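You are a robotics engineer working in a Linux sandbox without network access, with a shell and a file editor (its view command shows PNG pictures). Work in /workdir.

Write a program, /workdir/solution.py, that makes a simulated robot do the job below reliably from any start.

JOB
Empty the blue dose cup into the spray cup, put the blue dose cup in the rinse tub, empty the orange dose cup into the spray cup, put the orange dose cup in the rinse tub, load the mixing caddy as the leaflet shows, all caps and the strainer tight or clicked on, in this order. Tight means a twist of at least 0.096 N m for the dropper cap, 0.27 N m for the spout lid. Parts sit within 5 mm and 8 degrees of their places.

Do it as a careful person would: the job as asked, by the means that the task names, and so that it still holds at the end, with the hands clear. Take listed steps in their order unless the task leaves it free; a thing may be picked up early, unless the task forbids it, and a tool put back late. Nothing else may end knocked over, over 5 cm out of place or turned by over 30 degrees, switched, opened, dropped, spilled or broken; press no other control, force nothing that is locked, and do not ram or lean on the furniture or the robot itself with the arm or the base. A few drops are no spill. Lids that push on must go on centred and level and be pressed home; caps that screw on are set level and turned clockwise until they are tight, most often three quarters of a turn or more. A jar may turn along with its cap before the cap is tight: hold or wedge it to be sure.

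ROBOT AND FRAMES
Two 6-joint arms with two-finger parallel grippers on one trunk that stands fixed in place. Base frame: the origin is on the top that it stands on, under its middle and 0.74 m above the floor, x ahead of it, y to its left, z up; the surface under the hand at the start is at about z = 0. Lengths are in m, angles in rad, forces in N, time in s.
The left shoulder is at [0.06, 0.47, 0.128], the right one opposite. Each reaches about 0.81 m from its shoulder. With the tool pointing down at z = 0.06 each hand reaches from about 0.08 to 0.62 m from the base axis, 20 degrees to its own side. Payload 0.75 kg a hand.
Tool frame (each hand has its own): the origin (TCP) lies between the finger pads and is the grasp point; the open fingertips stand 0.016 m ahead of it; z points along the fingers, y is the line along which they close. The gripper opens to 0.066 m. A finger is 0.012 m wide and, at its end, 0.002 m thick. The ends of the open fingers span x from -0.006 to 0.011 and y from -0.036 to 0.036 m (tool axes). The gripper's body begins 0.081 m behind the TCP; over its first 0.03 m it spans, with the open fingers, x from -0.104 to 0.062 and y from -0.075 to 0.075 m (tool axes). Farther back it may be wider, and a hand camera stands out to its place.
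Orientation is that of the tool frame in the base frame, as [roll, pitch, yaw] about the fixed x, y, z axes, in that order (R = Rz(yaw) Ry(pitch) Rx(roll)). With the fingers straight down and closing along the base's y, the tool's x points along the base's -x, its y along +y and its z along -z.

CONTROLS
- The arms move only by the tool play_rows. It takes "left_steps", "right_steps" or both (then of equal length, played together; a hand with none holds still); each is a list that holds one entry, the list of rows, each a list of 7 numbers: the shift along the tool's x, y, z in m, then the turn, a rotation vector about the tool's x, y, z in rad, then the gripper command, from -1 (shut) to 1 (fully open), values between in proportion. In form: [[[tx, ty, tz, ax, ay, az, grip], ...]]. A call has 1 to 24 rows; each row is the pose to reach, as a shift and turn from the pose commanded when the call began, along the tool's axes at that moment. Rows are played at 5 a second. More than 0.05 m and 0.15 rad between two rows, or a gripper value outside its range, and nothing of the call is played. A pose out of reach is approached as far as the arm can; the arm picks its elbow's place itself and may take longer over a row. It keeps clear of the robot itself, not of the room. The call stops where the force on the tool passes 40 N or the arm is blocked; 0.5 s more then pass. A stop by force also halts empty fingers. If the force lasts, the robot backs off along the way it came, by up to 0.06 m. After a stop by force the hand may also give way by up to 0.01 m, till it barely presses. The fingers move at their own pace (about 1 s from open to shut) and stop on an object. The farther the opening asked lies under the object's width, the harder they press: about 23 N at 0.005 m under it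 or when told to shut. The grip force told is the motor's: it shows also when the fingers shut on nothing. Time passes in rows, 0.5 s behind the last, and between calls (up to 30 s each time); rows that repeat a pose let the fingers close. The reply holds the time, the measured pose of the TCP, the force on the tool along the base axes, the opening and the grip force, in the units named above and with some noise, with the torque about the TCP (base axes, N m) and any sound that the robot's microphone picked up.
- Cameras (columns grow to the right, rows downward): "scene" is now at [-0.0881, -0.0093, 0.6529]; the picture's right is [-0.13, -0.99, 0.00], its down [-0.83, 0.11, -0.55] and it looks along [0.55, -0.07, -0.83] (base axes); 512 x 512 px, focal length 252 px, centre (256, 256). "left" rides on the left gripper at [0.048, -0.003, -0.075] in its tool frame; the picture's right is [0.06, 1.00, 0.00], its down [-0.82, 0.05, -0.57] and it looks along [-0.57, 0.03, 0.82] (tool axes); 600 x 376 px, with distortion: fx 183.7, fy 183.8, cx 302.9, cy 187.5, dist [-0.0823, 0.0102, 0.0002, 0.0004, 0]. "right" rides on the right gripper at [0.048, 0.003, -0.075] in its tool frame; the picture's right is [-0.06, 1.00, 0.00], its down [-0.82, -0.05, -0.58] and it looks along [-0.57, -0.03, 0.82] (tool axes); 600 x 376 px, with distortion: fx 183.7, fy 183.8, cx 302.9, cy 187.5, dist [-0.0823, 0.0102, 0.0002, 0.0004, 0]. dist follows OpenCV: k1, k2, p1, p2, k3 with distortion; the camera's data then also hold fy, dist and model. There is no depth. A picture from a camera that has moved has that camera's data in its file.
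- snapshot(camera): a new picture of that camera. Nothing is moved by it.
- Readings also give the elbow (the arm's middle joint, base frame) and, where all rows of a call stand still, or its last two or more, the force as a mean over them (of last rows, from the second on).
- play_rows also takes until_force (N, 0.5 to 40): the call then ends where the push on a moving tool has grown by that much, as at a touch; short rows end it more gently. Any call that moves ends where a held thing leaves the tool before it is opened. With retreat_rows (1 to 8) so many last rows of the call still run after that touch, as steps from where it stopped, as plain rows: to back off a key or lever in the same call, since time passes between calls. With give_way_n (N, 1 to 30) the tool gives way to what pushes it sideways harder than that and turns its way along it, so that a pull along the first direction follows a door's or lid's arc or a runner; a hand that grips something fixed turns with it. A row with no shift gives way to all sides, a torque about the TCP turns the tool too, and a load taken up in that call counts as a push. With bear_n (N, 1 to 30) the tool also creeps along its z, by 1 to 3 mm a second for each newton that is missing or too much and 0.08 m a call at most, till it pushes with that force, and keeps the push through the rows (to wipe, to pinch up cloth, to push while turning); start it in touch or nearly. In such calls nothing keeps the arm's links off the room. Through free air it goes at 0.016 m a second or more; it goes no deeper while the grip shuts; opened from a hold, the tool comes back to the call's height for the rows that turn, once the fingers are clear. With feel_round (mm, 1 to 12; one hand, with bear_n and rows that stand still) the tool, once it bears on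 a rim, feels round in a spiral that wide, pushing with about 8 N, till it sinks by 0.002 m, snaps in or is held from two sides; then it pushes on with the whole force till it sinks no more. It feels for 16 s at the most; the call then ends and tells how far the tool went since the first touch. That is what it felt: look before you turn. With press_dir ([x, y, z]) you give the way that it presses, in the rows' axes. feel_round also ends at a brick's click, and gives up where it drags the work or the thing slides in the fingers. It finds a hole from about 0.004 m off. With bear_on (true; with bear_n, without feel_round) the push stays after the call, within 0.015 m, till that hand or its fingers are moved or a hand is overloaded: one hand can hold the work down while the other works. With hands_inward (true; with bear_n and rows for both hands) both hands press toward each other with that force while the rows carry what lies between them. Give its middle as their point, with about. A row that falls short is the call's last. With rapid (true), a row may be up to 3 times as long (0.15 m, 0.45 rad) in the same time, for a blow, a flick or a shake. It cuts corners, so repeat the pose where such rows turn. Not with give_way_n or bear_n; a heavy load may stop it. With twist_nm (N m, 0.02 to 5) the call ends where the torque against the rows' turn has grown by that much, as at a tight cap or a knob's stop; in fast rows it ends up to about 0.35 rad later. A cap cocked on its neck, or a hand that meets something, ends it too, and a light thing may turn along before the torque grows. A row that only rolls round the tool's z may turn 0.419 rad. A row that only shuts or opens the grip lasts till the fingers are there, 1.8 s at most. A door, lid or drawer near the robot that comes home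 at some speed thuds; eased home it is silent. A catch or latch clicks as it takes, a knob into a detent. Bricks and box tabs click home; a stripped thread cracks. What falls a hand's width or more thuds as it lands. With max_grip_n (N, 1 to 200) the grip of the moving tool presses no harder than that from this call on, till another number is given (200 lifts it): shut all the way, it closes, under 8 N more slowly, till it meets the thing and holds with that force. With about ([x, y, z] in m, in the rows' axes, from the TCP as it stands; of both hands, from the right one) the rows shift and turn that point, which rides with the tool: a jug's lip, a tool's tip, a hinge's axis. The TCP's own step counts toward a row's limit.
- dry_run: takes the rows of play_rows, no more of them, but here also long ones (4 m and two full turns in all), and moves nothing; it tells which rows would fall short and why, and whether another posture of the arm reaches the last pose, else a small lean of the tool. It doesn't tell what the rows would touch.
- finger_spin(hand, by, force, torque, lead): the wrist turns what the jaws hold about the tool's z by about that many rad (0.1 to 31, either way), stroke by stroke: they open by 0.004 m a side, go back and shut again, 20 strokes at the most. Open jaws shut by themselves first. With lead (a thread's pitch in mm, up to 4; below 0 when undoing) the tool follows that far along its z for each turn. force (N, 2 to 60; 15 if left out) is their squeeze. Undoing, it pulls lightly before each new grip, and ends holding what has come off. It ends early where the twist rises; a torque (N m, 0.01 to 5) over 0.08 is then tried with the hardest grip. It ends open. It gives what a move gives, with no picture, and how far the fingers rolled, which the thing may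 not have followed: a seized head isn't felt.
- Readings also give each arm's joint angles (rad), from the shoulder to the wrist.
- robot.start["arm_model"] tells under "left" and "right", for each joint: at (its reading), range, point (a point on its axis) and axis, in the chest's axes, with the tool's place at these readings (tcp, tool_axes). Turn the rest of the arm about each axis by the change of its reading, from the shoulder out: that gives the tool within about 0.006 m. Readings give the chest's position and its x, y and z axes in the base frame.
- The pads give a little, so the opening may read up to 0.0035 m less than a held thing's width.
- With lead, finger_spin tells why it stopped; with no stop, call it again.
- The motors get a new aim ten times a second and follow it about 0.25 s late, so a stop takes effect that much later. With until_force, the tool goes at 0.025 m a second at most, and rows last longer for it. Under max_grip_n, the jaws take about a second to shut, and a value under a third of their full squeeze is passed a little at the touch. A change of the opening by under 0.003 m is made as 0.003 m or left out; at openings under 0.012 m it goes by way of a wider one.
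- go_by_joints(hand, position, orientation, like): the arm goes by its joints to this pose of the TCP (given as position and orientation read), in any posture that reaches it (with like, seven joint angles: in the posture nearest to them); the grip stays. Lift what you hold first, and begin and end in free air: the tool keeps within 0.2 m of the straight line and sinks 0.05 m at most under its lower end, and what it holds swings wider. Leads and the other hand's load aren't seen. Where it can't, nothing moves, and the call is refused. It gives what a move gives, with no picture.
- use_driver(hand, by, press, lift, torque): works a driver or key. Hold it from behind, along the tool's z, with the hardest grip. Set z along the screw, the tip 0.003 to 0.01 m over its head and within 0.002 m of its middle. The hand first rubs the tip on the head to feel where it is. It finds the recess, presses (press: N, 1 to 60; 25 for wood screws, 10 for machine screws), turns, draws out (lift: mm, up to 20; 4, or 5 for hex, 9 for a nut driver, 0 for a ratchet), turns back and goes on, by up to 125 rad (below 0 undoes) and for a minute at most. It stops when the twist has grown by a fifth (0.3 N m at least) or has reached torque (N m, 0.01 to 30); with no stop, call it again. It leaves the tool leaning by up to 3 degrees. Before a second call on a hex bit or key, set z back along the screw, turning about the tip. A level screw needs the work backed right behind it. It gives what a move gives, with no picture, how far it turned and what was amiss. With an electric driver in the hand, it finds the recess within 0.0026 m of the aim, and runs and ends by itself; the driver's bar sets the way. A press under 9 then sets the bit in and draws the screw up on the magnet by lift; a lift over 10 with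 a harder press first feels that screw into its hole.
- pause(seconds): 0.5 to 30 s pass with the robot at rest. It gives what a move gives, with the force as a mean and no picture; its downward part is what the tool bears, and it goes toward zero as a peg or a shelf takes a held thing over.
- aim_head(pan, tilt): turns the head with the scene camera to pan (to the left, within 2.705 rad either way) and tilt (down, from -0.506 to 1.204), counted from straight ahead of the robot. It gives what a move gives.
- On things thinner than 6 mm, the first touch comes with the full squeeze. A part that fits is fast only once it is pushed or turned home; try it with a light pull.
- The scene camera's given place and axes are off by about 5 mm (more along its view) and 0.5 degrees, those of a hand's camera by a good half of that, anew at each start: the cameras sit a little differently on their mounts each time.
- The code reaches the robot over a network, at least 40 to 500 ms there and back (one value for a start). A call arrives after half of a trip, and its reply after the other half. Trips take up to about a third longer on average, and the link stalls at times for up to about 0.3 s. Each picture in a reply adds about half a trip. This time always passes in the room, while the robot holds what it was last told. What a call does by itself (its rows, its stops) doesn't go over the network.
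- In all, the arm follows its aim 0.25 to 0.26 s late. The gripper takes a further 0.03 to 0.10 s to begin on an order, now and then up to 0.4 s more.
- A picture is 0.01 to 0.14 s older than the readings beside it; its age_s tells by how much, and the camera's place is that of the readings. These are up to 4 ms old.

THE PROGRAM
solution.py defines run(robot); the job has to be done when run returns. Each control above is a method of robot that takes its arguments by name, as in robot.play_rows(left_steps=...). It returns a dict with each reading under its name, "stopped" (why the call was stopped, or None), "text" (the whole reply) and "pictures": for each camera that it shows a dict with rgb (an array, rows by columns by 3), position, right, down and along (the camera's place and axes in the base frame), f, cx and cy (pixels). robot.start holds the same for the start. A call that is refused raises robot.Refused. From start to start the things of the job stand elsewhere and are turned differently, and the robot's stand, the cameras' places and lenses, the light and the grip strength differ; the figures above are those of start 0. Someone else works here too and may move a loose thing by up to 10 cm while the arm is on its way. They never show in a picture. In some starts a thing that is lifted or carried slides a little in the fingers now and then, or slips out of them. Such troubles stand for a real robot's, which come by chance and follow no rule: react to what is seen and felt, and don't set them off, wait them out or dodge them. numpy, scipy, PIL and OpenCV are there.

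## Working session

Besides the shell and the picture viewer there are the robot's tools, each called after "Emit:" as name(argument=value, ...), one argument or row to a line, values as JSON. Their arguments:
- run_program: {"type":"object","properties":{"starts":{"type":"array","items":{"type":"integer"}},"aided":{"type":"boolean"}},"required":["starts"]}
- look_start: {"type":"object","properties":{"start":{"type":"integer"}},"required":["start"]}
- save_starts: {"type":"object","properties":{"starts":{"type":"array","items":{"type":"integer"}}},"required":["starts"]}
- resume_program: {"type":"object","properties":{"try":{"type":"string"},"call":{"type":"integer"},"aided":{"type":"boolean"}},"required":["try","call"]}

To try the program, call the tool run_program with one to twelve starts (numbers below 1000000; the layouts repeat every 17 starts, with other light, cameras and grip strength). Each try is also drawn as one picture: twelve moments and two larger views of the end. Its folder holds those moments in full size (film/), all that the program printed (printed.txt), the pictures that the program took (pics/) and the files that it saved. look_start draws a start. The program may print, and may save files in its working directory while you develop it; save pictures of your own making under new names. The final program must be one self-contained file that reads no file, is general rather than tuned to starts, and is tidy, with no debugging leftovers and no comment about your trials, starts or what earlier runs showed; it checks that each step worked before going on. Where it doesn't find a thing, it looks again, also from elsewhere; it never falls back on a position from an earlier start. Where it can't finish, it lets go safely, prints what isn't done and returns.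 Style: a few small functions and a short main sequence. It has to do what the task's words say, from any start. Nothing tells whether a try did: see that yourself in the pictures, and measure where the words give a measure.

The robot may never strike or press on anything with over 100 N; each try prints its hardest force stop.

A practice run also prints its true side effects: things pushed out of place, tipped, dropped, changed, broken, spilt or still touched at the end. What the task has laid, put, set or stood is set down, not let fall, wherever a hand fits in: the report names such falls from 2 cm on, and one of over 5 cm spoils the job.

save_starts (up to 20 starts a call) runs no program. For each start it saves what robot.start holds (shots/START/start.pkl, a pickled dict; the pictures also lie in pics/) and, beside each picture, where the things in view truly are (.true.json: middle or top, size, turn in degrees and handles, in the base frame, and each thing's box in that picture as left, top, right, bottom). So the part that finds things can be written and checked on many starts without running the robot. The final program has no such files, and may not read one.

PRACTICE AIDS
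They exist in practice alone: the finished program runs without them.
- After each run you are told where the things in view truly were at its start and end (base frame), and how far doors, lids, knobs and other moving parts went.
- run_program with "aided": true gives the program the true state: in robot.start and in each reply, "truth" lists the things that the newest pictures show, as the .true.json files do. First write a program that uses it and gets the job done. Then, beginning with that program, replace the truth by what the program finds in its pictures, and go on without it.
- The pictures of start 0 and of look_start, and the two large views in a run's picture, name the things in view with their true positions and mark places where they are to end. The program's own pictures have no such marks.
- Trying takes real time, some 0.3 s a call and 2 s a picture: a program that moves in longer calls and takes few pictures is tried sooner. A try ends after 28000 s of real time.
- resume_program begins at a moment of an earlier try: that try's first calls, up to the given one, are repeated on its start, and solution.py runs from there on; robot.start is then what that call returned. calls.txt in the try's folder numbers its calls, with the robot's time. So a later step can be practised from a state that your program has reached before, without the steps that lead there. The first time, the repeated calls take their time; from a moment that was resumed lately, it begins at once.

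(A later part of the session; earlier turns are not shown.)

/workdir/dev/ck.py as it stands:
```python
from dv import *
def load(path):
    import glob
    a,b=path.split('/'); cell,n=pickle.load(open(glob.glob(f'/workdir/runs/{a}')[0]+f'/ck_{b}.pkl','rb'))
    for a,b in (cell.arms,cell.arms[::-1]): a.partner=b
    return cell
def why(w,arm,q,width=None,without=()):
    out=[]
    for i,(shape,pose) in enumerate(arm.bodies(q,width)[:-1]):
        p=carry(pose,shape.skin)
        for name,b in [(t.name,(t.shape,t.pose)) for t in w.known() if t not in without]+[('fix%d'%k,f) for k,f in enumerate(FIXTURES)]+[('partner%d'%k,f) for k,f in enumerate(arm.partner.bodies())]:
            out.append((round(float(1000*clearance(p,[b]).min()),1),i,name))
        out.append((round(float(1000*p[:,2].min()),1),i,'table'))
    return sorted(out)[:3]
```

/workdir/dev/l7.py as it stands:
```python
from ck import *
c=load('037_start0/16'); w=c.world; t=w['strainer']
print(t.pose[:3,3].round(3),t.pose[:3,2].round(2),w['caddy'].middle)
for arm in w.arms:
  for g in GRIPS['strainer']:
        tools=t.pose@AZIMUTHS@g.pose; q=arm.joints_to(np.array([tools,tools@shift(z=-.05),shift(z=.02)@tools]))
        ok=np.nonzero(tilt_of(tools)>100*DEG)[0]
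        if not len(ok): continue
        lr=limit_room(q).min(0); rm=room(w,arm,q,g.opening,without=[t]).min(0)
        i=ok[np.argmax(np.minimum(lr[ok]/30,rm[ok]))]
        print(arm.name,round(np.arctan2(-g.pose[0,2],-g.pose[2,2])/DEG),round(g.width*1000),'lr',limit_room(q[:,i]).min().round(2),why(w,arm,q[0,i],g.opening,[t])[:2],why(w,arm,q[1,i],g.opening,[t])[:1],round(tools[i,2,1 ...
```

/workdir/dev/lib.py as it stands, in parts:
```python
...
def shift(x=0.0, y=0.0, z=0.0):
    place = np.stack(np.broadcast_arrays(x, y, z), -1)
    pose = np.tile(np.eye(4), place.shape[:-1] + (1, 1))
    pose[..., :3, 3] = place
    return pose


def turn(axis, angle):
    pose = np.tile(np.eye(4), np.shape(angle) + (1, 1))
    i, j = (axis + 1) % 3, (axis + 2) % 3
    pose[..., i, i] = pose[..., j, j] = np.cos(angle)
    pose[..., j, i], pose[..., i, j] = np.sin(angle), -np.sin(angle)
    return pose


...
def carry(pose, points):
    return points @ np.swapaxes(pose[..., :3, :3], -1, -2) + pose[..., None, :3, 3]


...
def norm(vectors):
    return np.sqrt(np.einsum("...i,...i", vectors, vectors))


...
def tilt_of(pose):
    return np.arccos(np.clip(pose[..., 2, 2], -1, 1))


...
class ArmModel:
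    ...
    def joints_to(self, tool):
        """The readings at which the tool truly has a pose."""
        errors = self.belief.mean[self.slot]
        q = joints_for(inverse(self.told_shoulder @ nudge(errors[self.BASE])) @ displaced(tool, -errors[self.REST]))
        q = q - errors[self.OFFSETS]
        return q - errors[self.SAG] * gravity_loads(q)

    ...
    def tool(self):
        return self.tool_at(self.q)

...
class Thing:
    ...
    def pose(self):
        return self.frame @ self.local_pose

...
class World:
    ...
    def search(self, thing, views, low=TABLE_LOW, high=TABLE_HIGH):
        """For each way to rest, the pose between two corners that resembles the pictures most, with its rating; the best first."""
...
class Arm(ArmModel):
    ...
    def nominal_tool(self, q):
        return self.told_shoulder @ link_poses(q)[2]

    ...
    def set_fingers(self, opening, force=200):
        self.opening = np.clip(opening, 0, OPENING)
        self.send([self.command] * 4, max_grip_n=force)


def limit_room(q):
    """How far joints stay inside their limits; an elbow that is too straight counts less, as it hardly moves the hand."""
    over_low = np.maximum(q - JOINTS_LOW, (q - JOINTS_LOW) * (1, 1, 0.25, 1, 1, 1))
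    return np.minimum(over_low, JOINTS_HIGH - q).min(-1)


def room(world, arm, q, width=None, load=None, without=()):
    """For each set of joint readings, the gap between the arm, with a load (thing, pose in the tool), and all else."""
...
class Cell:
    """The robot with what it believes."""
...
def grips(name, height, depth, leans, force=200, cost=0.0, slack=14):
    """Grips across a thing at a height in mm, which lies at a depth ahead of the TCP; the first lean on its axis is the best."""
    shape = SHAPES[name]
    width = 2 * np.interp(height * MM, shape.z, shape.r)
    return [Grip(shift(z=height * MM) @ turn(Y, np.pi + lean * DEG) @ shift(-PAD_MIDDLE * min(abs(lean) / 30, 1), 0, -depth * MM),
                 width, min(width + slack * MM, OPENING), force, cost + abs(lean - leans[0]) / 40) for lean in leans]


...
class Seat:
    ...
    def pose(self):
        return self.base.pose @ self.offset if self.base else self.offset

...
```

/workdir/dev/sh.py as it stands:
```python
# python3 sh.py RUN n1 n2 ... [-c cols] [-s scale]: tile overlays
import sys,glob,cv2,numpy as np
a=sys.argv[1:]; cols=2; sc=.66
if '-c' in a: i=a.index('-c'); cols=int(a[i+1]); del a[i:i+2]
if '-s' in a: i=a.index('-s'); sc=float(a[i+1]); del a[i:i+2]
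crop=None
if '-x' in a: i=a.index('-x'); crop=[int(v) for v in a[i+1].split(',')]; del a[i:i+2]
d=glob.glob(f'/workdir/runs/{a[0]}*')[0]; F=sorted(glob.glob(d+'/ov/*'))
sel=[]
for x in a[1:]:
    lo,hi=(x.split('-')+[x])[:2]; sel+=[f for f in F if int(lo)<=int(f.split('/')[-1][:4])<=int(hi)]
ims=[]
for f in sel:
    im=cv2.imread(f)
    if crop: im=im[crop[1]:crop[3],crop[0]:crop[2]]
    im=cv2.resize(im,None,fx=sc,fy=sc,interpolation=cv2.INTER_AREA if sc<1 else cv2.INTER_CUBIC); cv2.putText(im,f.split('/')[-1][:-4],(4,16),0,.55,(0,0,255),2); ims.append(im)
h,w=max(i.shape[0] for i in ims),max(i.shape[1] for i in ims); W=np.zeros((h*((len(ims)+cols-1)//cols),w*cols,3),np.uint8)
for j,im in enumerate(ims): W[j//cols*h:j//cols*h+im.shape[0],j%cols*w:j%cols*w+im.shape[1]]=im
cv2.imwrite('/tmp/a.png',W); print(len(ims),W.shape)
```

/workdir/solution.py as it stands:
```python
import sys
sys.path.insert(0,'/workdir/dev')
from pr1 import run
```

```bash
cd /workdir/dev; export OMP_NUM_THREADS=1; cat > m2.py <<'E'
from ck import *
import re
r=pickle.load(open('/workdir/runs/038_start1/res.pkl','rb'))
def pts(tool,half):
    bodies=[(s,tool@shift(y=sg*half)) for sg,s in FINGERS]+[(s,tool) for s in HAND_BLOCKS]
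    return [carry(p,s.skin)-(0.06,-0.47,0) for s,p in bodies]
B=[];O=[];F=[]
for a,t in r:
    m=re.search(r"row 2: the arm would meet the robot's body; short by ([\d.]+) m and ([\d.]+) rad",t)
    if m and float(m[2])<0.01: B.append(pts(a[6][1]@shift(z=-float(m[1])),a[5]/2)); F.append(pts(a[6][1],a[5]/2))
    elif 'every row' in t: O.append(pts(a[6][1],a[5]/2))
def sd(p,rp,h1,rc,h2):
    rr=np.hypot(p[:,0],p[:,1])*1000; z=p[:,2]*1000
    poly=np.array([(rp,0),(rp,9),(rc,h1),(rc,h2),(0,h2)],float); d=np.full(len(p),1e9); P=np.c_[rr,z]
    for a,b in zip(poly[:-1],poly[1:]):
        t=np.clip((P-a)@(b-a)/((b-a)@(b-a)),0,1); d=np.minimum(d,np.linalg.norm(P-a-t[:,None]*(b-a),axis=1))
    return d
res=[]
for rp in (106,115):
  for h1 in (10,40,75,100,130,159):
    for rc in (50,60,72):
      for h2 in (160,180):
        f=lambda S:np.array([sd(np.concatenate(x),rp,h1,rc,h2).min() for x in S])
        b,o,ff=f(B),f(O),f(F); res.append((b.std().round(1),b.mean().round(1),b.max().round(1),'ok min',o.min().round(1),'fail max',ff.max().round(1),rp,h1,rc,h2))
for x in sorted(res)[:8]: print(x)
E
python3 m2.py; python3 l7.py; python3 sh.py 037_start0 1 2 >/dev/null 2>&1; ls ../runs/037_start0 | head -50
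```

```text
(np.float64(4.8), np.float64(27.2), np.float64(39.7), 'ok min', np.float64(21.4), 'fail max', np.float64(25.8), 106, 159, 72, 180)
(np.float64(4.8), np.float64(27.3), np.float64(39.7), 'ok min', np.float64(21.4), 'fail max', np.float64(25.8), 106, 159, 72, 160)
(np.float64(4.9), np.float64(21.7), np.float64(34.6), 'ok min', np.float64(13.0), 'fail max', np.float64(22.2), 115, 159, 72, 180)
(np.float64(4.9), np.float64(21.8), np.float64(34.6), 'ok min', np.float64(13.0), 'fail max', np.float64(22.2), 115, 159, 72, 160)
(np.float64(5.0), np.float64(31.2), np.float64(44.3), 'ok min', np.float64(21.8), 'fail max', np.float64(32.7), 106, 159, 60, 180)
(np.float64(5.0), np.float64(31.3), np.float64(44.3), 'ok min', np.float64(21.8), 'fail max', np.float64(32.7), 106, 159, 60, 160)
(np.float64(5.1), np.float64(29.1), np.float64(42.9), 'ok min', np.float64(21.6), 'fail max', np.float64(30.3), 106, 130, 72, 180)
(np.float64(5.1), np.float64(29.3), np.float64(42.9), 'ok min', np.float64(21.6), 'fail max', np.float64(30.3), 106, 130, 72, 160)
[ 0.234 -0.048  0.006] [0.06 0.99 0.14] [ 0.335  -0.0974  0.0159]
left 45 17 lr -0.1 [(-4.8, 0, 'caddy'), (-4.6, 2, 'table')] [(12.6, 0, 'caddy')] 0.33
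left -45 17 lr -0.11 [(-4.8, 2, 'caddy'), (-3.2, 0, 'table')] [(14.0, 2, 'caddy')] -0.33
left 55 17 lr 0.16 [(-3.8, 2, 'table'), (-2.7, 0, 'caddy')] [(16.6, 0, 'caddy')] 0.33
left -55 17 lr 0.05 [(-2.7, 0, 'table'), (-2.5, 2, 'caddy')] [(17.7, 2, 'caddy')] -0.33
left 35 17 lr -0.12 [(-7.1, 2, 'table'), (-4.9, 0, 'caddy')] [(12.3, 0, 'caddy')] 0.49
left -35 17 lr -0.01 [(-7.2, 2, 'caddy'), (-3.4, 0, 'table')] [(9.1, 2, 'caddy')] -0.33
left 80 17 lr 0.52 [(-1.0, 2, 'table'), (0.2, 0, 'caddy')] [(24.3, 0, 'caddy')] 0.33
left -80 17 lr -0.05 [(-0.9, 0, 'table'), (0.3, 2, 'caddy')] [(24.4, 2, 'caddy')] -0.33
left 100 17 lr 0.02 [(-2.3, 2, 'table'), (2.0, 0, 'caddy')] [(21.6, 0, 'caddy')] 0.33
left -100 17 lr -0.01 [(-3.0, 0, 'table'), (2.0, 2, 'caddy')] [(20.8, 2, 'caddy')] -0.33
left 135 17 lr -0.35 [(-13.7, 6, 'table'), (-7.9, 5, 'table')] [(11.0, 6, 'table')] -0.01
left -135 17 lr -0.25 [(-6.2, 0, 'table'), (0.2, 4, 'table')] [(16.2, 0, 'table')] -0.49
left -180 22 lr 0.1 [(0.7, 2, 'table'), (4.2, 0, 'caddy')] [(13.2, 2, 'capped spray cup')] 0.14
left -180 22 lr 0.31 [(-0.1, 0, 'table'), (5.2, 2, 'table')] [(21.4, 0, 'caddy')] -0.14
right 45 17 lr -0.18 [(-4.8, 0, 'caddy'), (-4.6, 2, 'table')] [(13.2, 0, 'caddy')] 0.33
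right -45 17 lr -0.17 [(-5.3, 0, 'table'), (-1.5, 2, 'caddy')] [(18.4, 2, 'caddy')] -0.49
right 55 17 lr -0.14 [(-3.8, 2, 'table'), (-2.7, 0, 'caddy')] [(16.6, 0, 'caddy')] 0.33
right -55 17 lr 0.18 [(-2.7, 0, 'table'), (-2.5, 2, 'caddy')] [(17.7, 2, 'caddy')] -0.33
right 35 17 lr -0.29 [(-8.7, 2, 'table'), (-3.3, 4, 'table')] [(17.5, 2, 'table')] 0.63
right -35 17 lr -0.29 [(-5.7, 0, 'table'), (-4.0, 6, 'table')] [(16.2, 6, 'cup board')] -0.49
right 80 17 lr -0.01 [(-3.2, 0, 'caddy'), (1.6, 2, 'table')] [(23.9, 0, 'caddy')] 0.17
right -80 17 lr 0.63 [(-0.9, 0, 'table'), (0.3, 2, 'caddy')] [(24.4, 2, 'caddy')] -0.33
right 100 17 lr -0.1 [(-2.3, 2, 'table'), (2.0, 0, 'caddy')] [(21.6, 0, 'caddy')] 0.33
right -100 17 lr 0.39 [(-3.0, 0, 'table'), (2.0, 2, 'caddy')] [(20.8, 2, 'caddy')] -0.33
right 135 17 lr 0.31 [(-15.0, 4, 'capped spray cup'), (-13.3, 6, 'table')] [(-4.3, 0, 'capped spray cup')] -0.01
right -135 17 lr -0.04 [(-7.4, 0, 'table'), (-1.0, 4, 'table')] [(18.0, 0, 'table')] -0.49
right -180 22 lr 0.72 [(0.7, 2, 'table'), (4.2, 0, 'caddy')] [(13.2, 2, 'capped spray cup')] 0.14
right -180 22 lr 0.65 [(-0.1, 0, 'table'), (5.2, 2, 'table')] [(21.4, 0, 'caddy')] -0.14
calls.txt
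ck_0.pkl
ck_1.pkl
ck_10.pkl
ck_11.pkl
ck_12.pkl
ck_13.pkl
ck_14.pkl
ck_15.pkl
ck_16.pkl
ck_2.pkl
ck_3.pkl
ck_4.pkl
ck_5.pkl
ck_6.pkl
ck_7.pkl
ck_8.pkl
ck_9.pkl
ck_end.pkl
film
film.png
log.pkl
moves.pkl
out.txt
ov
pics
printed.txt
solution.py
```

```bash
cd /workdir/dev; export OMP_NUM_THREADS=1; cat > pr2.py <<'E'
from ck import *
def hand_pts(tool,half):
    bodies=[(s,tool@shift(y=sg*half)) for sg,s in FINGERS]+[(s,tool) for s in HAND_BLOCKS]
    return [carry(p,s.skin)-(0.06,-0.47,0) for s,p in bodies]
def sd(p,poly=((106,0),(106,9),(72,160),(0,160))):
    rr=np.hypot(p[:,0],p[:,1])*1000; z=p[:,2]*1000
    poly=np.array(poly,float); d=np.full(len(p),1e9); P=np.c_[rr,z]
    for a,b in zip(poly[:-1],poly[1:]):
        t=np.clip((P-a)@(b-a)/((b-a)@(b-a)),0,1); d=np.minimum(d,np.linalg.norm(P-a-t[:,None]*(b-a),axis=1))
    return np.where(rr<np.interp(z,poly[:-1,1],poly[:-1,0],right=0),-d,d)
def cands():
    out=[]
    c=load('037_start1/6'); w=c.world; t=w['paint']; arm=w.arms[1]
    for h in (7,14,30,50,66,83,91):
      for depth in (9,12):
        for g in grips('paint',h,depth,(15,-15,30,-30,45,-45,60,-60,75,-75,90,-90,105,-105,120,-120,135,-135,150,-150),slack=6):
            tools=t.pose@AZIMUTHS@g.pose; q=arm.joints_to(np.array([tools,tools@shift(z=-.05)]))
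            ok=np.nonzero((tilt_of(tools)>100*DEG)&(limit_room(q).min(0)>-.03))[0]
            for i in ok:
                if room(w,arm,q[0,i],g.opening,without=[t])<.5*MM: continue
                nom=arm.nominal_tool(arm.joints_to(np.array([tools[i]@shift(z=-.12),tools[i]])))
                k=sd(np.concatenate(hand_pts(nom[1],g.opening/2))).min(); kt=sd(np.concatenate(hand_pts(tools[i],g.opening/2))).min()
                if k>10: out.append((h,depth,round(np.arctan2(-g.pose[0,2],-g.pose[2,2])/DEG),round(tools[i,2,1],2),round(k),round(kt),g.opening,nom))
    return out
def run(robot):
    cell=Cell(robot); arm=cell.arms[1]; res=[]
    C=pickle.load(open('/workdir/dev/cands.pkl','rb'))
    def dry(poses,opening):
        rows=np.c_[gap(arm.nominal_tool(arm.command),poses),np.full(len(poses),2*opening/OPENING-1)]
        try: return robot.dry_run(right_steps=[rows.tolist()])['text']
        except robot.Refused as e: return 'REFUSED '+str(e)
    for x in C: res.append((x,dry(x[-1],x[-2])))
    prof=[]
    for opening in (OPENING,0.0):
      if opening==0: arm.set_fingers(0)
      for row_open in (OPENING,0.0):
        for az in ((0,45,90) if row_open==opening else (0,)):
          for z in (20,35,60,100):
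            lo,hi=.09,.2
            for _ in range(6):
                r=(lo+hi)/2; tool=shift(.06,-.47)@turn(Z,az*DEG)@shift(r,0,z*MM)@turn(Y,-135*DEG)@turn(Z,np.pi)
                s=dry(np.array([tool@shift(z=-.1),tool]),row_open)
                if 'every row' in s or 'another posture' in s: hi=r
                else: lo=r
            prof.append((opening,row_open,az,z,round(hi,4),s[:130]))
    pickle.dump((res,prof),open('res.pkl','wb'))
if __name__=='__main__':
    C=cands(); print(len(C)); pickle.dump(C,open('cands.pkl','wb')); print(sorted([x[:6] for x in C],key=lambda x:-x[4])[:25])
E
python3 pr2.py; printf "import sys\nsys.path.insert(0,'/workdir/dev')\nfrom pr2 import run\n" > ../solution.py
```

```text
214
[(7, 12, -105, np.float64(-0.5), 23, 18), (7, 12, 120, np.float64(0.34), 23, 16), (7, 12, -120, np.float64(-0.34), 23, 17), (7, 12, -135, np.float64(-0.17), 23, 16), (7, 12, 105, np.float64(0.5), 22, 17), (7, 12, -105, np.float64(-0.34), 22, 16), (7, 12, -120, np.float64(-0.17), 22, 15), (7, 12, -135, np.float64(0.0), 22, 14), (7, 9, 120, np.float64(0.34), 21, 14), (7, 9, -120, np.float64(-0.17), 21, 13), (7, 9, -135, np.float64(-0.17), 21, 14), (7, 12, -90, np.float64(-0.5), 21, 17), (7, 12, 105, np.float64(0.34), 21, 15), (7, 12, 120, np.float64(0.17), 21, 14), (7, 12, 135, np.float64(-0.0), 21, 14), (14, 12, 120, np.float64(0.5), 21, 16), (14, 12, -135, np.float64(-0.34), 21, 14), (7, 9, -105, np.float64(-0.34), 20, 14), (7, 9, 120, np.float64(0.17), 20, 13), (7, 9, -135, np.float64(0.0), 20, 13), (7, 12, 90, np.float64(0.5), 20, 16), (7, 12, 120, np.float64(-0.0), 20, 13), (14, 12, 105, np.float64(0.5), 20, 14), (14, 12, -105, np.float64(-0.5), 20, 15), (14, 12, 120, np.float64(0.34), 20, 13)]
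```

Emit:
run_program(
  starts=[1],
)

```text
start 1: the program ran to its end; ended at 98 s after 409 calls; force stops 0; side effects: none; picture: runs/039_start1/film.png
truly, at the start (base frame, m): blue dose cup middle [0.462, 0.207, 0.022], turned 156.0 degrees; spray cup middle [0.31, 0.237, 0.049], turned 90.0 degrees; rinse tub inside top [0.25, 0.396, 0.004], turned -78.0 degrees; orange dose cup middle [0.395, 0.167, 0.03], turned -44.0 degrees; mixing caddy middle [0.288, -0.061, 0.016], turned -92.0 degrees; reducer dropper middle [0.42, -0.137, 0.074], turned 80.0 degrees; gloss dropper middle [0.283, -0.328, 0.067], turned -90.0 degrees; paint dropper middle [0.189, -0.425, 0.017], turned -169.0 degrees; dropper cap middle [0.417, -0.352, 0.015], turned -46.0 degrees; dropper cap middle [0.195, -0.245, 0.018], turned 90.0 degrees; dropper cap middle [0.408, -0.271, 0.018], turned -152.0 degrees; spout lid middle [0.102, -0.059, 0.017], turned -117.0 degrees; paint strainer middle [0.374, 0.309, 0.007], turned -61.0 degrees; dust cap middle [0.011, 0.19, 0.014], turned -40.0 degrees; polishing cloth middle [0.288, -0.574, 0.017], its own corners [[0.296, -0.583, 0.001], [0.341, -0.489, 0.001], [0.314, -0.502, 0.034], [0.214, -0.706, 0.001]], 26% lying open; cup board middle [0.286, 0.2, 0.004], turned -90.0 degrees
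truly, at the end (base frame, m): blue dose cup middle [0.462, 0.207, 0.022], turned 156.0 degrees; spray cup middle [0.31, 0.237, 0.049], turned 90.0 degrees; rinse tub inside top [0.25, 0.396, 0.004], turned -78.0 degrees; orange dose cup middle [0.395, 0.167, 0.03], turned -44.0 degrees; mixing caddy middle [0.288, -0.061, 0.016], turned -92.0 degrees; reducer dropper middle [0.42, -0.137, 0.074], turned 80.0 degrees; gloss dropper middle [0.283, -0.328, 0.067], turned -90.0 degrees; paint dropper middle [0.189, -0.425, 0.017], turned -169.0 degrees; dropper cap middle [0.417, -0.352, 0.015], turned -46.0 degrees; dropper cap middle [0.195, -0.245, 0.018], turned 90.0 degrees; dropper cap middle [0.408, -0.271, 0.018], turned -152.0 degrees; spout lid middle [0.102, -0.059, 0.017], turned -117.0 degrees; paint strainer middle [0.374, 0.309, 0.007], turned -61.0 degrees; dust cap middle [0.011, 0.19, 0.014], turned -40.0 degrees; polishing cloth middle [0.288, -0.574, 0.017], its own corners [[0.296, -0.583, 0.001], [0.341, -0.489, 0.001], [0.314, -0.502, 0.034], [0.214, -0.706, 0.001]], 26% lying open; cup board middle [0.286, 0.2, 0.004], turned -90.0 degrees
```

```bash
cd /workdir/dev; export OMP_NUM_THREADS=1; python3 - <<'E'
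import pickle,collections
res,prof=pickle.load(open('../runs/039_start1/res.pkl','rb'))
ok=[x[:6] for x,s in res if 'every row' in s or 'another posture' in s]
print(len(ok),[tuple(map(float,x)) for x in ok])
print(collections.Counter((x[4],'every row' in s or 'another posture' in s) for x,s in res).most_common())
for p in prof: print(p[:5],p[5][:60])
E
```

```text
32 [(7.0, 9.0, 120.0, 0.34, 21.0, 14.0), (7.0, 9.0, 135.0, -0.17, 18.0, 11.0), (7.0, 9.0, 135.0, -0.34, 14.0, 8.0), (7.0, 9.0, -135.0, 0.0, 20.0, 13.0), (7.0, 9.0, -135.0, -0.17, 21.0, 14.0), (7.0, 12.0, 105.0, 0.5, 22.0, 17.0), (7.0, 12.0, -105.0, -0.5, 23.0, 18.0), (7.0, 12.0, 120.0, 0.34, 23.0, 16.0), (7.0, 12.0, 120.0, 0.17, 21.0, 14.0), (7.0, 12.0, -120.0, -0.34, 23.0, 17.0), (7.0, 12.0, 135.0, -0.0, 21.0, 14.0), (7.0, 12.0, 135.0, -0.17, 19.0, 13.0), (7.0, 12.0, 135.0, -0.34, 15.0, 9.0), (7.0, 12.0, -135.0, 0.0, 22.0, 14.0), (7.0, 12.0, -135.0, -0.17, 23.0, 16.0), (14.0, 12.0, -135.0, -0.34, 21.0, 14.0), (83.0, 12.0, 75.0, 0.77, 16.0, 13.0), (83.0, 12.0, -75.0, -0.77, 16.0, 13.0), (83.0, 12.0, 90.0, 0.77, 17.0, 13.0), (83.0, 12.0, -90.0, -0.77, 17.0, 13.0), (83.0, 12.0, -105.0, -0.77, 17.0, 11.0), (91.0, 9.0, -90.0, -0.77, 15.0, 11.0), (91.0, 9.0, 105.0, 0.77, 16.0, 10.0), (91.0, 9.0, -105.0, -0.64, 15.0, 8.0), (91.0, 12.0, 75.0, 0.77, 18.0, 14.0), (91.0, 12.0, -75.0, -0.77, 18.0, 14.0), (91.0, 12.0, 90.0, 0.77, 18.0, 14.0), (91.0, 12.0, -90.0, -0.77, 18.0, 13.0), (91.0, 12.0, -90.0, -0.64, 17.0, 12.0), (91.0, 12.0, 105.0, 0.77, 19.0, 13.0), (91.0, 12.0, -105.0, -0.77, 18.0, 12.0), (91.0, 12.0, -105.0, -0.64, 17.0, 10.0)]
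[((14, False), 31), ((15, False), 22), ((16, False), 21), ((11, False), 20), ((13, False), 18), ((17, False), 16), ((12, False), 16), ((20, False), 9), ((18, False), 9), ((10, False), 8), ((19, False), 6), ((18, True), 6), ((21, True), 5), ((17, True), 5), ((21, False), 4), ((23, True), 4), ((15, True), 3), ((16, True), 3), ((22, True), 2), ((22, False), 2), ((19, True), 2), ((14, True), 1), ((20, True), 1)]
(0.066, 0.066, 0, 20, 0.2) right hand would fall short: row 1, 2 (row 1: joint 6 at its
(0.066, 0.066, 0, 35, 0.2) right hand would fall short: row 1, 2 (row 1: joint 6 at its
(0.066, 0.066, 0, 60, 0.2) right hand would fall short: row 1, 2 (row 1: joint 6 at its
(0.066, 0.066, 0, 100, 0.2) right hand would fall short: row 1, 2 (row 1: joint 6 at its
(0.066, 0.066, 45, 20, 0.2) right hand would fall short: row 1, 2 (row 1: joint 6 at its
(0.066, 0.066, 45, 35, 0.2) right hand would fall short: row 1, 2 (row 1: joint 6 at its
(0.066, 0.066, 45, 60, 0.2) right hand would fall short: row 1, 2 (row 1: joint 6 at its
(0.066, 0.066, 45, 100, 0.2) right hand would fall short: row 1, 2 (row 1: joint 6 at its
(0.066, 0.066, 90, 20, 0.2) right hand would fall short: row 1, 2 (row 1: joint 6 at its
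(0.066, 0.066, 90, 35, 0.2) right hand would fall short: row 1, 2 (row 1: joint 6 at its
(0.066, 0.066, 90, 60, 0.2) right hand would fall short: row 1, 2 (row 1: joint 6 at its
(0.066, 0.066, 90, 100, 0.2) right hand would fall short: row 1, 2 (row 1: joint 6 at its
(0.066, 0.0, 0, 20, 0.2) right hand would fall short: row 1, 2 (row 1: joint 6 at its
(0.066, 0.0, 0, 35, 0.2) right hand would fall short: row 1, 2 (row 1: joint 6 at its
(0.066, 0.0, 0, 60, 0.2) right hand would fall short: row 1, 2 (row 1: joint 6 at its
(0.066, 0.0, 0, 100, 0.2) right hand would fall short: row 1, 2 (row 1: joint 6 at its
(0.0, 0.066, 0, 20, 0.2) right hand would fall short: row 1, 2 (row 1: joint 6 at its
(0.0, 0.066, 0, 35, 0.2) right hand would fall short: row 1, 2 (row 1: joint 6 at its
(0.0, 0.066, 0, 60, 0.2) right hand would fall short: row 1, 2 (row 1: joint 6 at its
(0.0, 0.066, 0, 100, 0.2) right hand would fall short: row 1, 2 (row 1: joint 6 at its
(0.0, 0.0, 0, 20, 0.2) right hand would fall short: row 1, 2 (row 1: joint 6 at its
(0.0, 0.0, 0, 35, 0.2) right hand would fall short: row 1, 2 (row 1: joint 6 at its
(0.0, 0.0, 0, 60, 0.2) right hand would fall short: row 1, 2 (row 1: joint 6 at its
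(0.0, 0.0, 0, 100, 0.2) right hand would fall short: row 1, 2 (row 1: joint 6 at its
(0.0, 0.0, 45, 20, 0.2) right hand would fall short: row 1, 2 (row 1: joint 6 at its
(0.0, 0.0, 45, 35, 0.2) right hand would fall short: row 1, 2 (row 1: joint 6 at its
(0.0, 0.0, 45, 60, 0.2) right hand would fall short: row 1, 2 (row 1: joint 6 at its
(0.0, 0.0, 45, 100, 0.2) right hand would fall short: row 1, 2 (row 1: joint 6 at its
(0.0, 0.0, 90, 20, 0.2) right hand would fall short: row 1, 2 (row 1: joint 6 at its
(0.0, 0.0, 90, 35, 0.2) right hand would fall short: row 1, 2 (row 1: joint 6 at its
(0.0, 0.0, 90, 60, 0.2) right hand would fall short: row 1, 2 (row 1: joint 6 at its
(0.0, 0.0, 90, 100, 0.2) right hand would fall short: row 1, 2 (row 1: joint 6 at its
```

```bash
cd /workdir/dev; export OMP_NUM_THREADS=1; cat > m3.py <<'E'
from pr2 import *
res,_=pickle.load(open('../runs/039_start1/res.pkl','rb')); r1=pickle.load(open('../runs/038_start1/res.pkl','rb'))
D=[(x[-1][1],x[-2],'every row' in s or 'another posture' in s) for x,s in res+r1 if 'every row' in s or 'another posture' in s or 'would meet' in s]
y=np.array([d[2] for d in D]); print(len(y),y.sum())
out=[]
for mode in ('open','own'):
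  P=[hand_pts(t,.033 if mode=='open' else o/2) for t,o,_ in D]
  for rp in (90,100,106):
    for h1 in (10,40,75,159):
      for rc in (60,72,80):
        poly=((rp,0),(rp,9),(rc,h1),(rc,160),(0,160))
        f=np.array([sd(np.concatenate(p[:4]),poly).min() for p in P]); h=np.array([sd(np.concatenate(p[4:]),poly).min() for p in P])
        best=min((int((((f>a)&(h>b))!=y).sum()),a,b) for a in range(-5,50) for b in range(10,55))
        out.append((best,mode,rp,h1,rc))
for o in sorted(out)[:10]: print(o)
E
python3 m3.py
```

```text
346 53
((21, 26, 38), 'open', 90, 10, 80)
((21, 26, 42), 'open', 90, 40, 72)
((21, 26, 54), 'open', 90, 75, 60)
((22, 16, 42), 'open', 100, 75, 72)
((23, 18, 39), 'open', 90, 159, 80)
((23, 22, 37), 'own', 100, 159, 80)
((23, 24, 42), 'own', 100, 75, 72)
((24, 5, 34), 'open', 106, 159, 80)
((24, 5, 40), 'open', 106, 159, 72)
((24, 7, 47), 'open', 106, 159, 60)
```

```bash
cd /workdir/dev; export OMP_NUM_THREADS=1; cat ed.py su.sh lg.sh; grep -n "" tr.py | head -120; ./su.sh 037 11 | cut -c1-220 | head -30
```

```text
def sub(p,*pairs):
    p='/workdir/src/'+p; s=open(p).read()
    for a,b in zip(pairs[::2],pairs[1::2]):
        if isinstance(a,tuple):
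            i=s.index(a[0]); j=s.index(a[1],i) if a[1] else len(s); s=s[:i]+b+s[j:]
        else:
            assert s.count(a)==1,(p,a,s.count(a)); s=s.replace(a,b)
    open(p,'w').write(s)
#!/bin/bash
# su.sh RUN [starts]: summary of troubles
r=$1; shift
for d in $(if [ $# -gt 0 ]; then for s in "$@"; do echo /workdir/runs/${r}_start$s; done; else ls -d /workdir/runs/${r}_start*; fi); do echo "== $(basename $d) $(grep -c . $d/out.txt)"; grep -E "STEP|TROUBLE|GIVING|STOPPED|Traceback|Error|DONE" $d/out.txt | grep -v "torque grew" | sed -E 's/; the commanded pose.*//; s/ real [0-9]+//; s/  +/ /g' | awk '/STEP/{s=$0; next} {if(s){print s; s=""} k=$0; sub(/^\[[ 0-9]*\]/,"",k); if(k==p){n++}else{if(n)print "   x" n+1; n=0; print "   " $0}; p=k} END{if(n)print "   x" n+1}' | cut -c1-150; done
#!/bin/bash
# lg.sh RUN_startS from to [exclude regex]
awk -v a=$2 -v b=$3 '{n=substr($0,2,4)+0} /^\[/{if(n>=a&&n<=b)print}' /workdir/runs/$1/out.txt | grep -vE "CHECK|TEXT stopped|${4:-settle|fingers}" | sed -E 's/; the commanded.*//; s/dtool \[[^]]*\]//; s/  +/ /g; s/stopped in row/row/' | cut -c1-${W:-190}
1:# dev: tracing, checkpoints
2:from dv import *
3:import os,traceback,functools
4:T0=time.time()
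5:LOG=open('out.txt','a',buffering=1) if os.path.basename(os.getcwd())!='dev' else sys.stdout
6:G={'R':None,'cell':None,'depth':0,'npic':0}
7:def note(*a):
8:    R=G['R']; print(f"[{R.n if R else 0:4d}]"+'  '*G['depth'],*a,file=LOG)
9:class Rec:
10:    def __init__(s,robot,n=0):
11:        s.r=robot; s.n=n; s.log=[('start',{},robot.start)]; s.start=robot.start; s.Refused=robot.Refused; s.truth={}; s.last=robot.start
12:    def __getattr__(s,n):
13:        def f(**k):
14:            r=getattr(s.r,n)(**k); s.n+=1; s.last=r
15:            s.log.append((n,k,{a:b for a,b in r.items() if a!='pictures'}))
16:            if r.get('stopped'): note('STOPPED',r['stopped'])
17:            t=r.get('text','')
18:            for line in t.split('\n'):
19:                if not line.startswith(('clock','left_','right_','chest','head','taken','right joints','left joints')) and line.strip(): note('TEXT',line[:200])
20:            for x in r.get('truth') or []:
21:                if isinstance(x,dict) and 'name' in x:
22:                    try: s.truth[truth_name(x)]=x
23:                    except Exception: pass
24:            return r
25:        return f
26:    def save(s): pickle.dump(s.log,open('log.pkl','wb'))
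27:def short(x):
28:    if isinstance(x,(Thing,ArmModel,Head)): return x.name
29:    if isinstance(x,Grip): return f'grip(w{x.width*1000:.0f},l{np.arctan2(-x.pose[0,2],-x.pose[2,2])/DEG:.0f})'
30:    if isinstance(x,Hold): return f'hold({x.arm.name},{short(x.grip)},{len(x.poses) if x.poses.ndim>2 else 1})'
31:    if isinstance(x,Seat): return f'seat({short(x.base)},{x.pose[:3,3].round(3)})'
32:    if isinstance(x,(float,np.floating)): return f'{x:.4g}'
33:    if isinstance(x,np.ndarray): return str(x.round(3)) if x.size<=6 else ('P'+str(x[:3,3].round(3)) if x.shape==(4,4) else '..')
34:    if isinstance(x,(Cell,World)): return ''
35:    if isinstance(x,(tuple,list)): return '('+','.join(short(y) for y in x[:6])+')'
36:    if isinstance(x,(str,int,bool,type(None))): return str(x)
37:    return type(x).__name__
38:def wrap(owner,name,result=False):
39:    f=getattr(owner,name)
40:    @functools.wraps(f)
41:    def g(*a,**k):
42:        note(name,*[short(x) for x in a],*[f'{p}={short(x)}' for p,x in k.items()]); G['depth']+=1
43:        try: r=f(*a,**k)
44:        except Trouble as e:
45:            if not getattr(e,'told',0): note('TROUBLE',e); e.told=1
46:            raise
47:        finally: G['depth']-=1
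48:        if result: note(' ->',short(r))
49:        return r
50:    setattr(owner,name,g)
51:    if owner is lib: globals()[name]=g
52:def abbr(n): w=n.split(); return w[0][:5] if len(w)==1 else w[0][:3]+'_'+w[1][:3]
53:_look=Cell.look
54:def look(self,camera,*focus,vague=False):
55:    w=self.world; before={t:t.local_pose for t in w.known()}; tool0=camera.tool if camera is not w.head else None
56:    sh=_look(self,camera,*focus,vague=vague); v=self.view; G['npic']+=1; n=G['R'].n
57:    mv={t:gap(p,t.local_pose) for t,p in before.items()}
58:    note('look',camera.name,'' if tool0 is None else 'dtool '+str((gap(tool0,camera.tool)[:3]*1000).round(1)),' '.join(f"{abbr(t.name)}:{100*x:.0f}"+(f"({norm(mv[t][:3])*1000:.1f},{norm(mv[t][3:])/DEG:.1f})" if norm(mv[t][:3])>.001 or norm(mv[t][3:])>DEG else '') for t,x in sh.items() if x<.5 and t.name!='leaflet' or t in focus or t.holder or norm(mv[t][:3])>.001 or norm(mv[t][3:])>DEG))
59:    if G.get('ov',True):
60:        os.makedirs('ov',exist_ok=True); cv2.imwrite(f'ov/{n:04d}_{camera.name}.jpg',overlay(w,v,1.5)[...,::-1],[1,85])
61:    return sh
62:Cell.look=look
63:_settle=Arm.settle
64:def settle(self,tool,*a,**k):
65:    n=G['R'].n; r=_settle(self,tool,*a,**k); g=gap(tool,self.tool); note('settle',self.name,'calls',G['R'].n-n,'err',(g[:3]*1000).round(1),(g[3:]*1000).round(0)); return r
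66:Arm.settle=settle
67:_sf=Arm.set_fingers
68:def sf(self,*a,**k):
69:    t=self.tool; r=_sf(self,*a,**k); note('fingers',self.name,short(a),'->',self.width,self.reply[self.name+'_finger_force'],'moved',(gap(t,self.tool)[:3]*1000).round(1)); return r
70:Arm.set_fingers=sf
71:def checkpoint(cell,tag):
72:    R=cell.robot; cell.robot=None
73:    for a in cell.arms: a.robot=None
74:    pickle.dump((cell,R.n),open(f'ck_{tag}.pkl','wb')); cell.robot=R
75:    for a in cell.arms: a.robot=R
76:    note('CHECKPOINT',tag,'call',R.n)
77:def begin(robot,ck=None):
78:    if ck:
79:        cell,n=pickle.load(open(ck if ck.startswith('/') else '/workdir/runs/'+ck,'rb')); R=Rec(robot,n); cell.robot=R
80:        for a in cell.arms:
81:            q=a.q; a.robot=R; a.learned=np.clip(a.learned,-.003,.003) if 'old' in G else a.learned
82:            if a.name+'_position' in robot.start: a.read(robot.start)
83:            if norm(q-a.q)>.03: print('RESUME MISMATCH',a.name,q-a.q); G['R']=R; a.take_command()
84:        for a,b in (cell.arms,cell.arms[::-1]): a.partner=b
85:        G['R']=R
86:    else:
87:        R=G['R']=Rec(robot); cell=Cell(R)
88:    G['cell']=cell
89:    return cell
90:def guarded(f):
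91:    def run(robot):
92:        t0=time.time()
93:        try: f(robot)
94:        except Exception: s=traceback.format_exc(); note(s); print(s[-600:])
95:        finally:
96:            G['R'].save(); print('real',round(time.time()-t0),'cpu',round(time.process_time()),'calls',G['R'].n)
97:    return run
98:def truth_gap(thing):
99:    x=G['R'].truth.get(thing.name.replace('capped ',''))
100:    return x and (np.round(1000*(np.array(x.get('centre',x.get('top')))-thing.middle),1),'tilt',x.get('tilt'),round(tilt_of(thing.pose)/DEG,1))
101:for n in('pick','inspect','survey','set_down','let_go','stopover','find','tour','recover','park','pour','press','make_room'): wrap(lib,n,n in('inspect','stopover'))
102:
103:_follow=Arm.follow
104:def follow(self,waypoints,*a,**k):
105:    q0=self.q; le=self.learned.copy(); r=_follow(self,waypoints,*a,**k)
106:    if r and k.get('free',True) and k.get('push') is None:
107:        held=[t.name for t in G['cell'].world.known() if t.holder is self] if G['cell'] else []
108:        pickle.dump((self.name,q0,np.array(waypoints),self.q,le,held),open('moves.pkl','ab'))
109:    return r
110:Arm.follow=follow
111:def tr(n): x=G['R'].truth.get(n); return x and (x['centre'],x['yaw'],x['tilt'],x.get('foot_top_z'))
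112:for n in('screw_on','approach','lower'): wrap(lib,n,n=='lower')
113:_stroke=lib.stroke
114:def stroke(cell,cap,twist,count,*a):
115:    r=_stroke(cell,cap,twist,count,*a); jar=cap.base and cap.base.name
116:    note('stroke',count,short(twist.grip),'resisted',r,'cap',(cap.middle*1000).round(1),'tilt',round(tilt_of(cap.pose)/DEG,1),tr(cap.name),jar and tr(jar)); return r
117:lib.stroke=stroke
118:_br=View.brightness
119:def br(self,p):
120:    r=_br(self,p); note('brightness',r); return r
== 037_start11 362
[ 263] STEP 6 put the paint in the caddy
   [ 285] STOPPED stopped in row 4 (right hand): the held thing left the tool
   [ 286] TROUBLE the right arm was stopped: stopped in row 4 (right hand): the held thing left the tool
   [ 303] TROUBLE the paint is not where it was
   x5
   [ 462] GIVING UP the paint is not where it was
```

```bash
cd /workdir/dev; W=170 ./lg.sh 037_start11 263 305; grep -h "left the tool" ../runs/0*/out.txt | grep STOPPED | head; cat l8.py
```

```text
[ 263] STEP 6 put the paint in the caddy real 638
[ 263] pick paint hold(right,grip(w19,l-0),1)
[ 263] approach paint hold(right,grip(w19,l-0),1)
[ 265] look right paint:92
[ 267] look right paint:89
[ 272] look right paint:81
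[ 272] set_down paint seat(caddy,[ 0.383 -0.083 0.008])
[ 274] look right caddy:99 paint:89(14.2,1.0)
[ 281] look left paint:94
[ 281] lower paint seat(caddy,[ 0.383 -0.083 0.008])
[ 285] STOPPED row 4 (right hand): the held thing left the tool
[ 286] TROUBLE the right arm was stopped: row 4 (right hand): the held thing left the tool
[ 286] recover keep_load=1
[ 292] find caddy
[ 292] inspect caddy
[ 294] look right paint:56(6.0,10.2)
[ 296] look right paint:41
[ 296] -> bool
[ 296] find paint
[ 296] inspect paint
[ 298] look right paint:29
[ 300] look right paint:38
[ 300] reconsidered paint [ 0.381 -0.088 0.034] 10 -> [ 0.384 -0.101 0.045] 84
[ 300] -> bool
[ 301] stopover paint ..
[ 301] -> (seat(None,[ 0.238 -0.12 0.018]),..)
[ 301] pick paint hold(right,grip(w36,l90),1)
[ 301] approach paint hold(right,grip(w36,l90),1)
[ 303] look right paint:27
[ 303] TROUBLE the paint is not where it was
[ 303] recover keep_load=2
[ 304] find caddy
[ 304] inspect caddy
[ 208]   STOPPED stopped in row 4 (right hand): the held thing left the tool; the commanded pose is now the measured one
[ 348]   STOPPED stopped in row 4 (left hand): the held thing left the tool; the commanded pose is now the measured one
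[ 380]   STOPPED stopped in row 18 (right hand): the held thing left the tool; the commanded pose is now the measured one
[ 416]   STOPPED stopped in row 19 (right hand): the held thing left the tool; the commanded pose is now the measured one
[ 462]   STOPPED stopped in row 18 (right hand): the held thing left the tool; the commanded pose is now the measured one
[ 506]   STOPPED stopped in row 22 (right hand): the held thing left the tool; the commanded pose is now the measured one
[ 285]     STOPPED stopped in row 4 (right hand): the held thing left the tool; the commanded pose is now the measured one
from ck import *
c,t,views=pickle.load(open('/workdir/runs/037_start8/views/138_orange cap.pkl','rb')); w=c.world
for a,b in (c.arms,c.arms[::-1]): a.partner=b
P=np.array([[.503,-.362,0.0]]); t.known=False
true=shift(.506,-.359,0)
print('rate true',w.rate(t,true[None],views),'rate found',w.rate(t,t.pose[None],views))
print([ (p[:3,3].round(3),round(r,2)) for p,r in w.search(t,views)])
print([ (p[:3,3].round(3),round(r,2)) for p,r in w.search(t,views,P[0,:2]-.03,P[0,:2]+.03)])
for x in w.known(): print(x.name,x.middle.round(3),round(tilt_of(x.pose)/DEG))
ims=[]
for v in views:
    if v.project(true[None,:3,3])[1][0]: ims.append(overlay(w,v,crop=(true[:3,3]+UP*.01,.05,260)))
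tile(ims,6,'/tmp/a.png')
```

```bash
cd /workdir/runs; python3 - <<'E'
import re,glob
for f in sorted(glob.glob('03[4-7]_start*/out.txt')):
    held=None
    for l in open(f):
        m=re.search(r'\] +(pick|set_down|pour|let_go|STEP) (.*)',l)
        if m:
            if m[1] in('set_down','pour','pick'): held=m[2].split(' hold')[0].split(' seat')[0].split(' spray cup')[0]; ph=m[1]
            else: held=None
        if held and ' look ' in l:
            w=held.split(); ab=w[0][:5] if len(w)==1 else w[0][:3]+'_'+w[1][:3]
            m=re.search(ab+r':(\d+)\(([\d.]+),([\d.]+)\)',l)
            if m and (float(m[2])>5.5 or float(m[3])>9): print(f[:12],l[:6],ph,held,m[0])
E
grep -l "left the tool" */out.txt; cat 037_start11/printed.txt | tail -3
```

```text
035_start7/o [ 176] pick  reducer reduc:87(16.6,10.3)
036_start16/ [ 710] pick  spout lid spo_lid:88(7.8,0.6)
036_start4/o [ 564] pick  black cap bla_cap:71(3.3,9.8)
037_start11/ [ 274] set_down  paint paint:89(14.2,1.0)
037_start11/ [ 294] set_down  paint paint:56(6.0,10.2)
037_start13/ [1018] pick  strainer strai:91(7.9,11.5)
037_start13/ [1029] set_down  strainer strai:98(8.8,16.7)
037_start2/o [ 705] pick  capped paint cap_pai:95(13.4,4.8)
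037_start6/o [ 185] set_down  reducer reduc:91(10.7,8.0)
037_start6/o [ 196] set_down  reducer reduc:52(13.7,12.1)
037_start6/o [ 198] set_down  reducer reduc:86(13.0,4.8)
037_start6/o [ 246] set_down  reducer reduc:70(6.8,2.4)
037_start7/o [ 422] pick  capped reducer cap_red:90(6.1,1.3)
037_start7/o [ 957] set_down  strainer strai:80(7.6,10.4)
037_start7/o [ 966] set_down  strainer strai:82(7.6,10.7)
037_start8/o [ 515] pick  orange cap ora_cap:57(8.3,13.1)
037_start8/o [ 718] pick  orange cap ora_cap:60(4.6,11.2)
037_start8/o [ 801] pick  orange cap ora_cap:66(7.9,5.1)
037_start8/o [ 917] pick  orange cap ora_cap:66(10.6,7.2)
037_start8/o [ 988] pick  orange cap ora_cap:63(10.1,29.4)
037_start9/o [ 435] pick  capped reducer cap_red:76(5.8,1.6)
030_start0/out.txt
035_start7/out.txt
036_start5/out.txt
037_start11/out.txt
GIVING UP at 6 the paint is not where it was
real 1101 cpu 185 calls 463
```

```bash
cd /workdir/dev; export OMP_NUM_THREADS=1; python3 l8.py | head -4
```

```text
rate true [0.1877] rate found [0.2381]
[(array([ 0.331, -0.543,  0.015]), np.float64(0.33))]
[]
caddy [ 0.288 -0.096  0.016] 0
```

View /tmp/a.png

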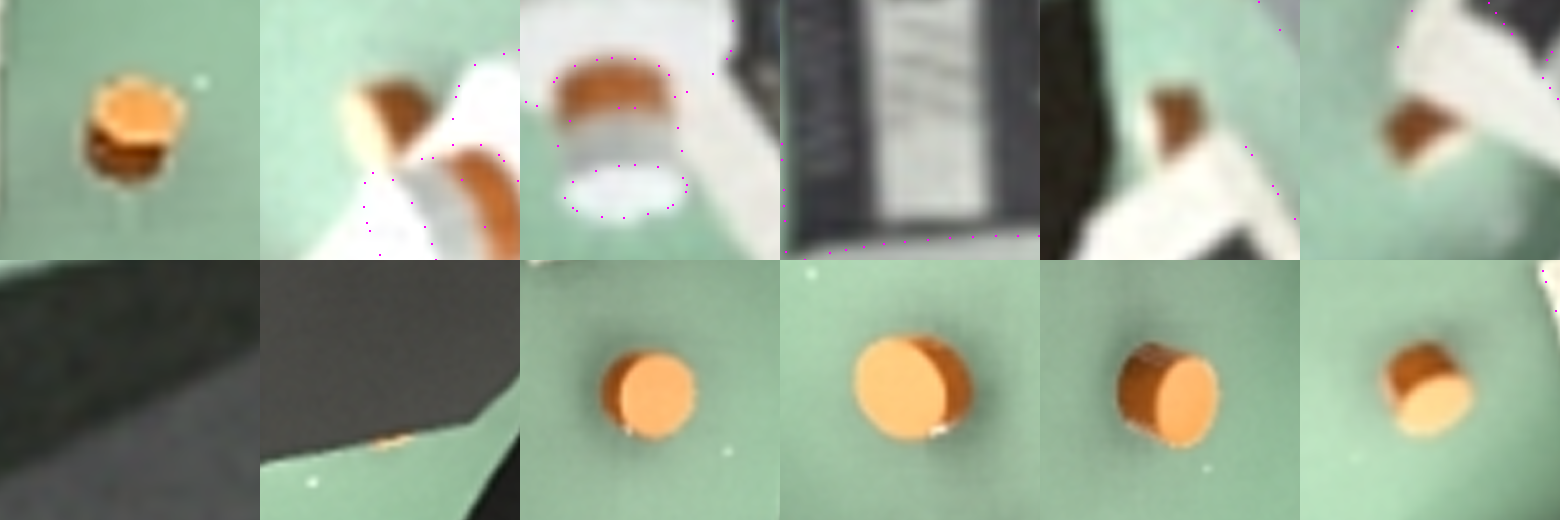

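```bash
cd /workdir/dev; W=170 ./lg.sh 037_start6 168 250 'settle|xxx' | head -60
```

```text
[ 168] look left spr_cup:41 ora_dos:47(1.0,0.2)
[ 169] STEP 4 put the reducer in the caddy real 469
[ 169] stopover reducer ..
[ 169] -> (seat(None,[ 0.264 -0.1 0.026]),..)
[ 169] pick reducer hold(right,grip(w51,l115),1)
[ 169] approach reducer hold(right,grip(w51,l115),1)
[ 172] look right reduc:97
[ 175] look right reduc:96
[ 179] fingers right (0,200) -> 0.0494 32.9 moved [ 0.8 0.2 -0.2]
[ 181] look right reduc:91
[ 181] stopover reducer ..
[ 181] -> (seat(None,[ 0.264 -0.1 0.026]),..)
[ 181] set_down reducer seat(None,[ 0.264 -0.1 0.026])
[ 185] look right reduc:91(10.7,8.0) paint:42(2.6,0.9)
[ 185] lower reducer seat(None,[ 0.264 -0.1 0.026])
[ 192] -> False
[ 194] look right caddy:43 reduc:22
[ 194] TROUBLE the reducer is not where it was
[ 194] recover keep_load=1
[ 196] look right reduc:52(13.7,12.1) paint:95(11.4,4.2)
[ 196] stopover reducer ..
[ 196] -> (seat(None,[ 0.264 -0.1 0.026]),..)
[ 196] set_down reducer seat(None,[ 0.264 -0.1 0.026])
[ 196] TROUBLE the right arm cannot bring the reducer to its place
[ 196] recover keep_load=2
[ 198] look right reduc:86(13.0,4.8) paint:100(1.3,2.3)
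[ 198] stopover reducer ..
[ 198] -> (seat(None,[ 0.264 -0.1 0.026]),..)
[ 198] set_down reducer seat(None,[ 0.264 -0.1 0.026])
[ 198] TROUBLE the right arm cannot bring the reducer to its place
[ 198] recover keep_load=0
[ 198] park reducer
[ 198] stopover reducer 0
[ 198] -> (seat(None,[ 0.264 -0.1 0.026]),..)
[ 198] lower reducer seat(None,[ 0.467 -0.376 0.063])
[ 210] -> True
[ 210] let_go reducer
[ 212] fingers right (0.0612) -> 0.0614 0.0 moved [-0. -0.2 -0.1]
[ 214] look right reduc:94(24.3,16.6) ora_cap:98(8.3,0.0)
[ 215] find caddy
[ 215] inspect caddy
[ 217] look right 
[ 219] look right 
[ 219] -> bool
[ 220] pick reducer hold(right,grip(w51,l70),1)
[ 220] approach reducer hold(right,grip(w51,l70),1)
[ 222] look right reduc:86
[ 225] look right reduc:81
[ 231] fingers right (0,200) -> 0.0494 32.8 moved [ 0.3 0.2 -0.3]
[ 233] look right reduc:85
[ 233] set_down reducer seat(caddy,[0.376 0.031 0.008])
[ 233] TROUBLE the right arm cannot bring the reducer to its place
[ 233] recover keep_load=1
[ 235] look right reduc:93
[ 235] find caddy
[ 235] inspect caddy
[ 237] look left reduc:84
[ 239] look left 
[ 239] -> bool
[ 241] set_down reducer seat(caddy,[0.376 0.031 0.008])
```

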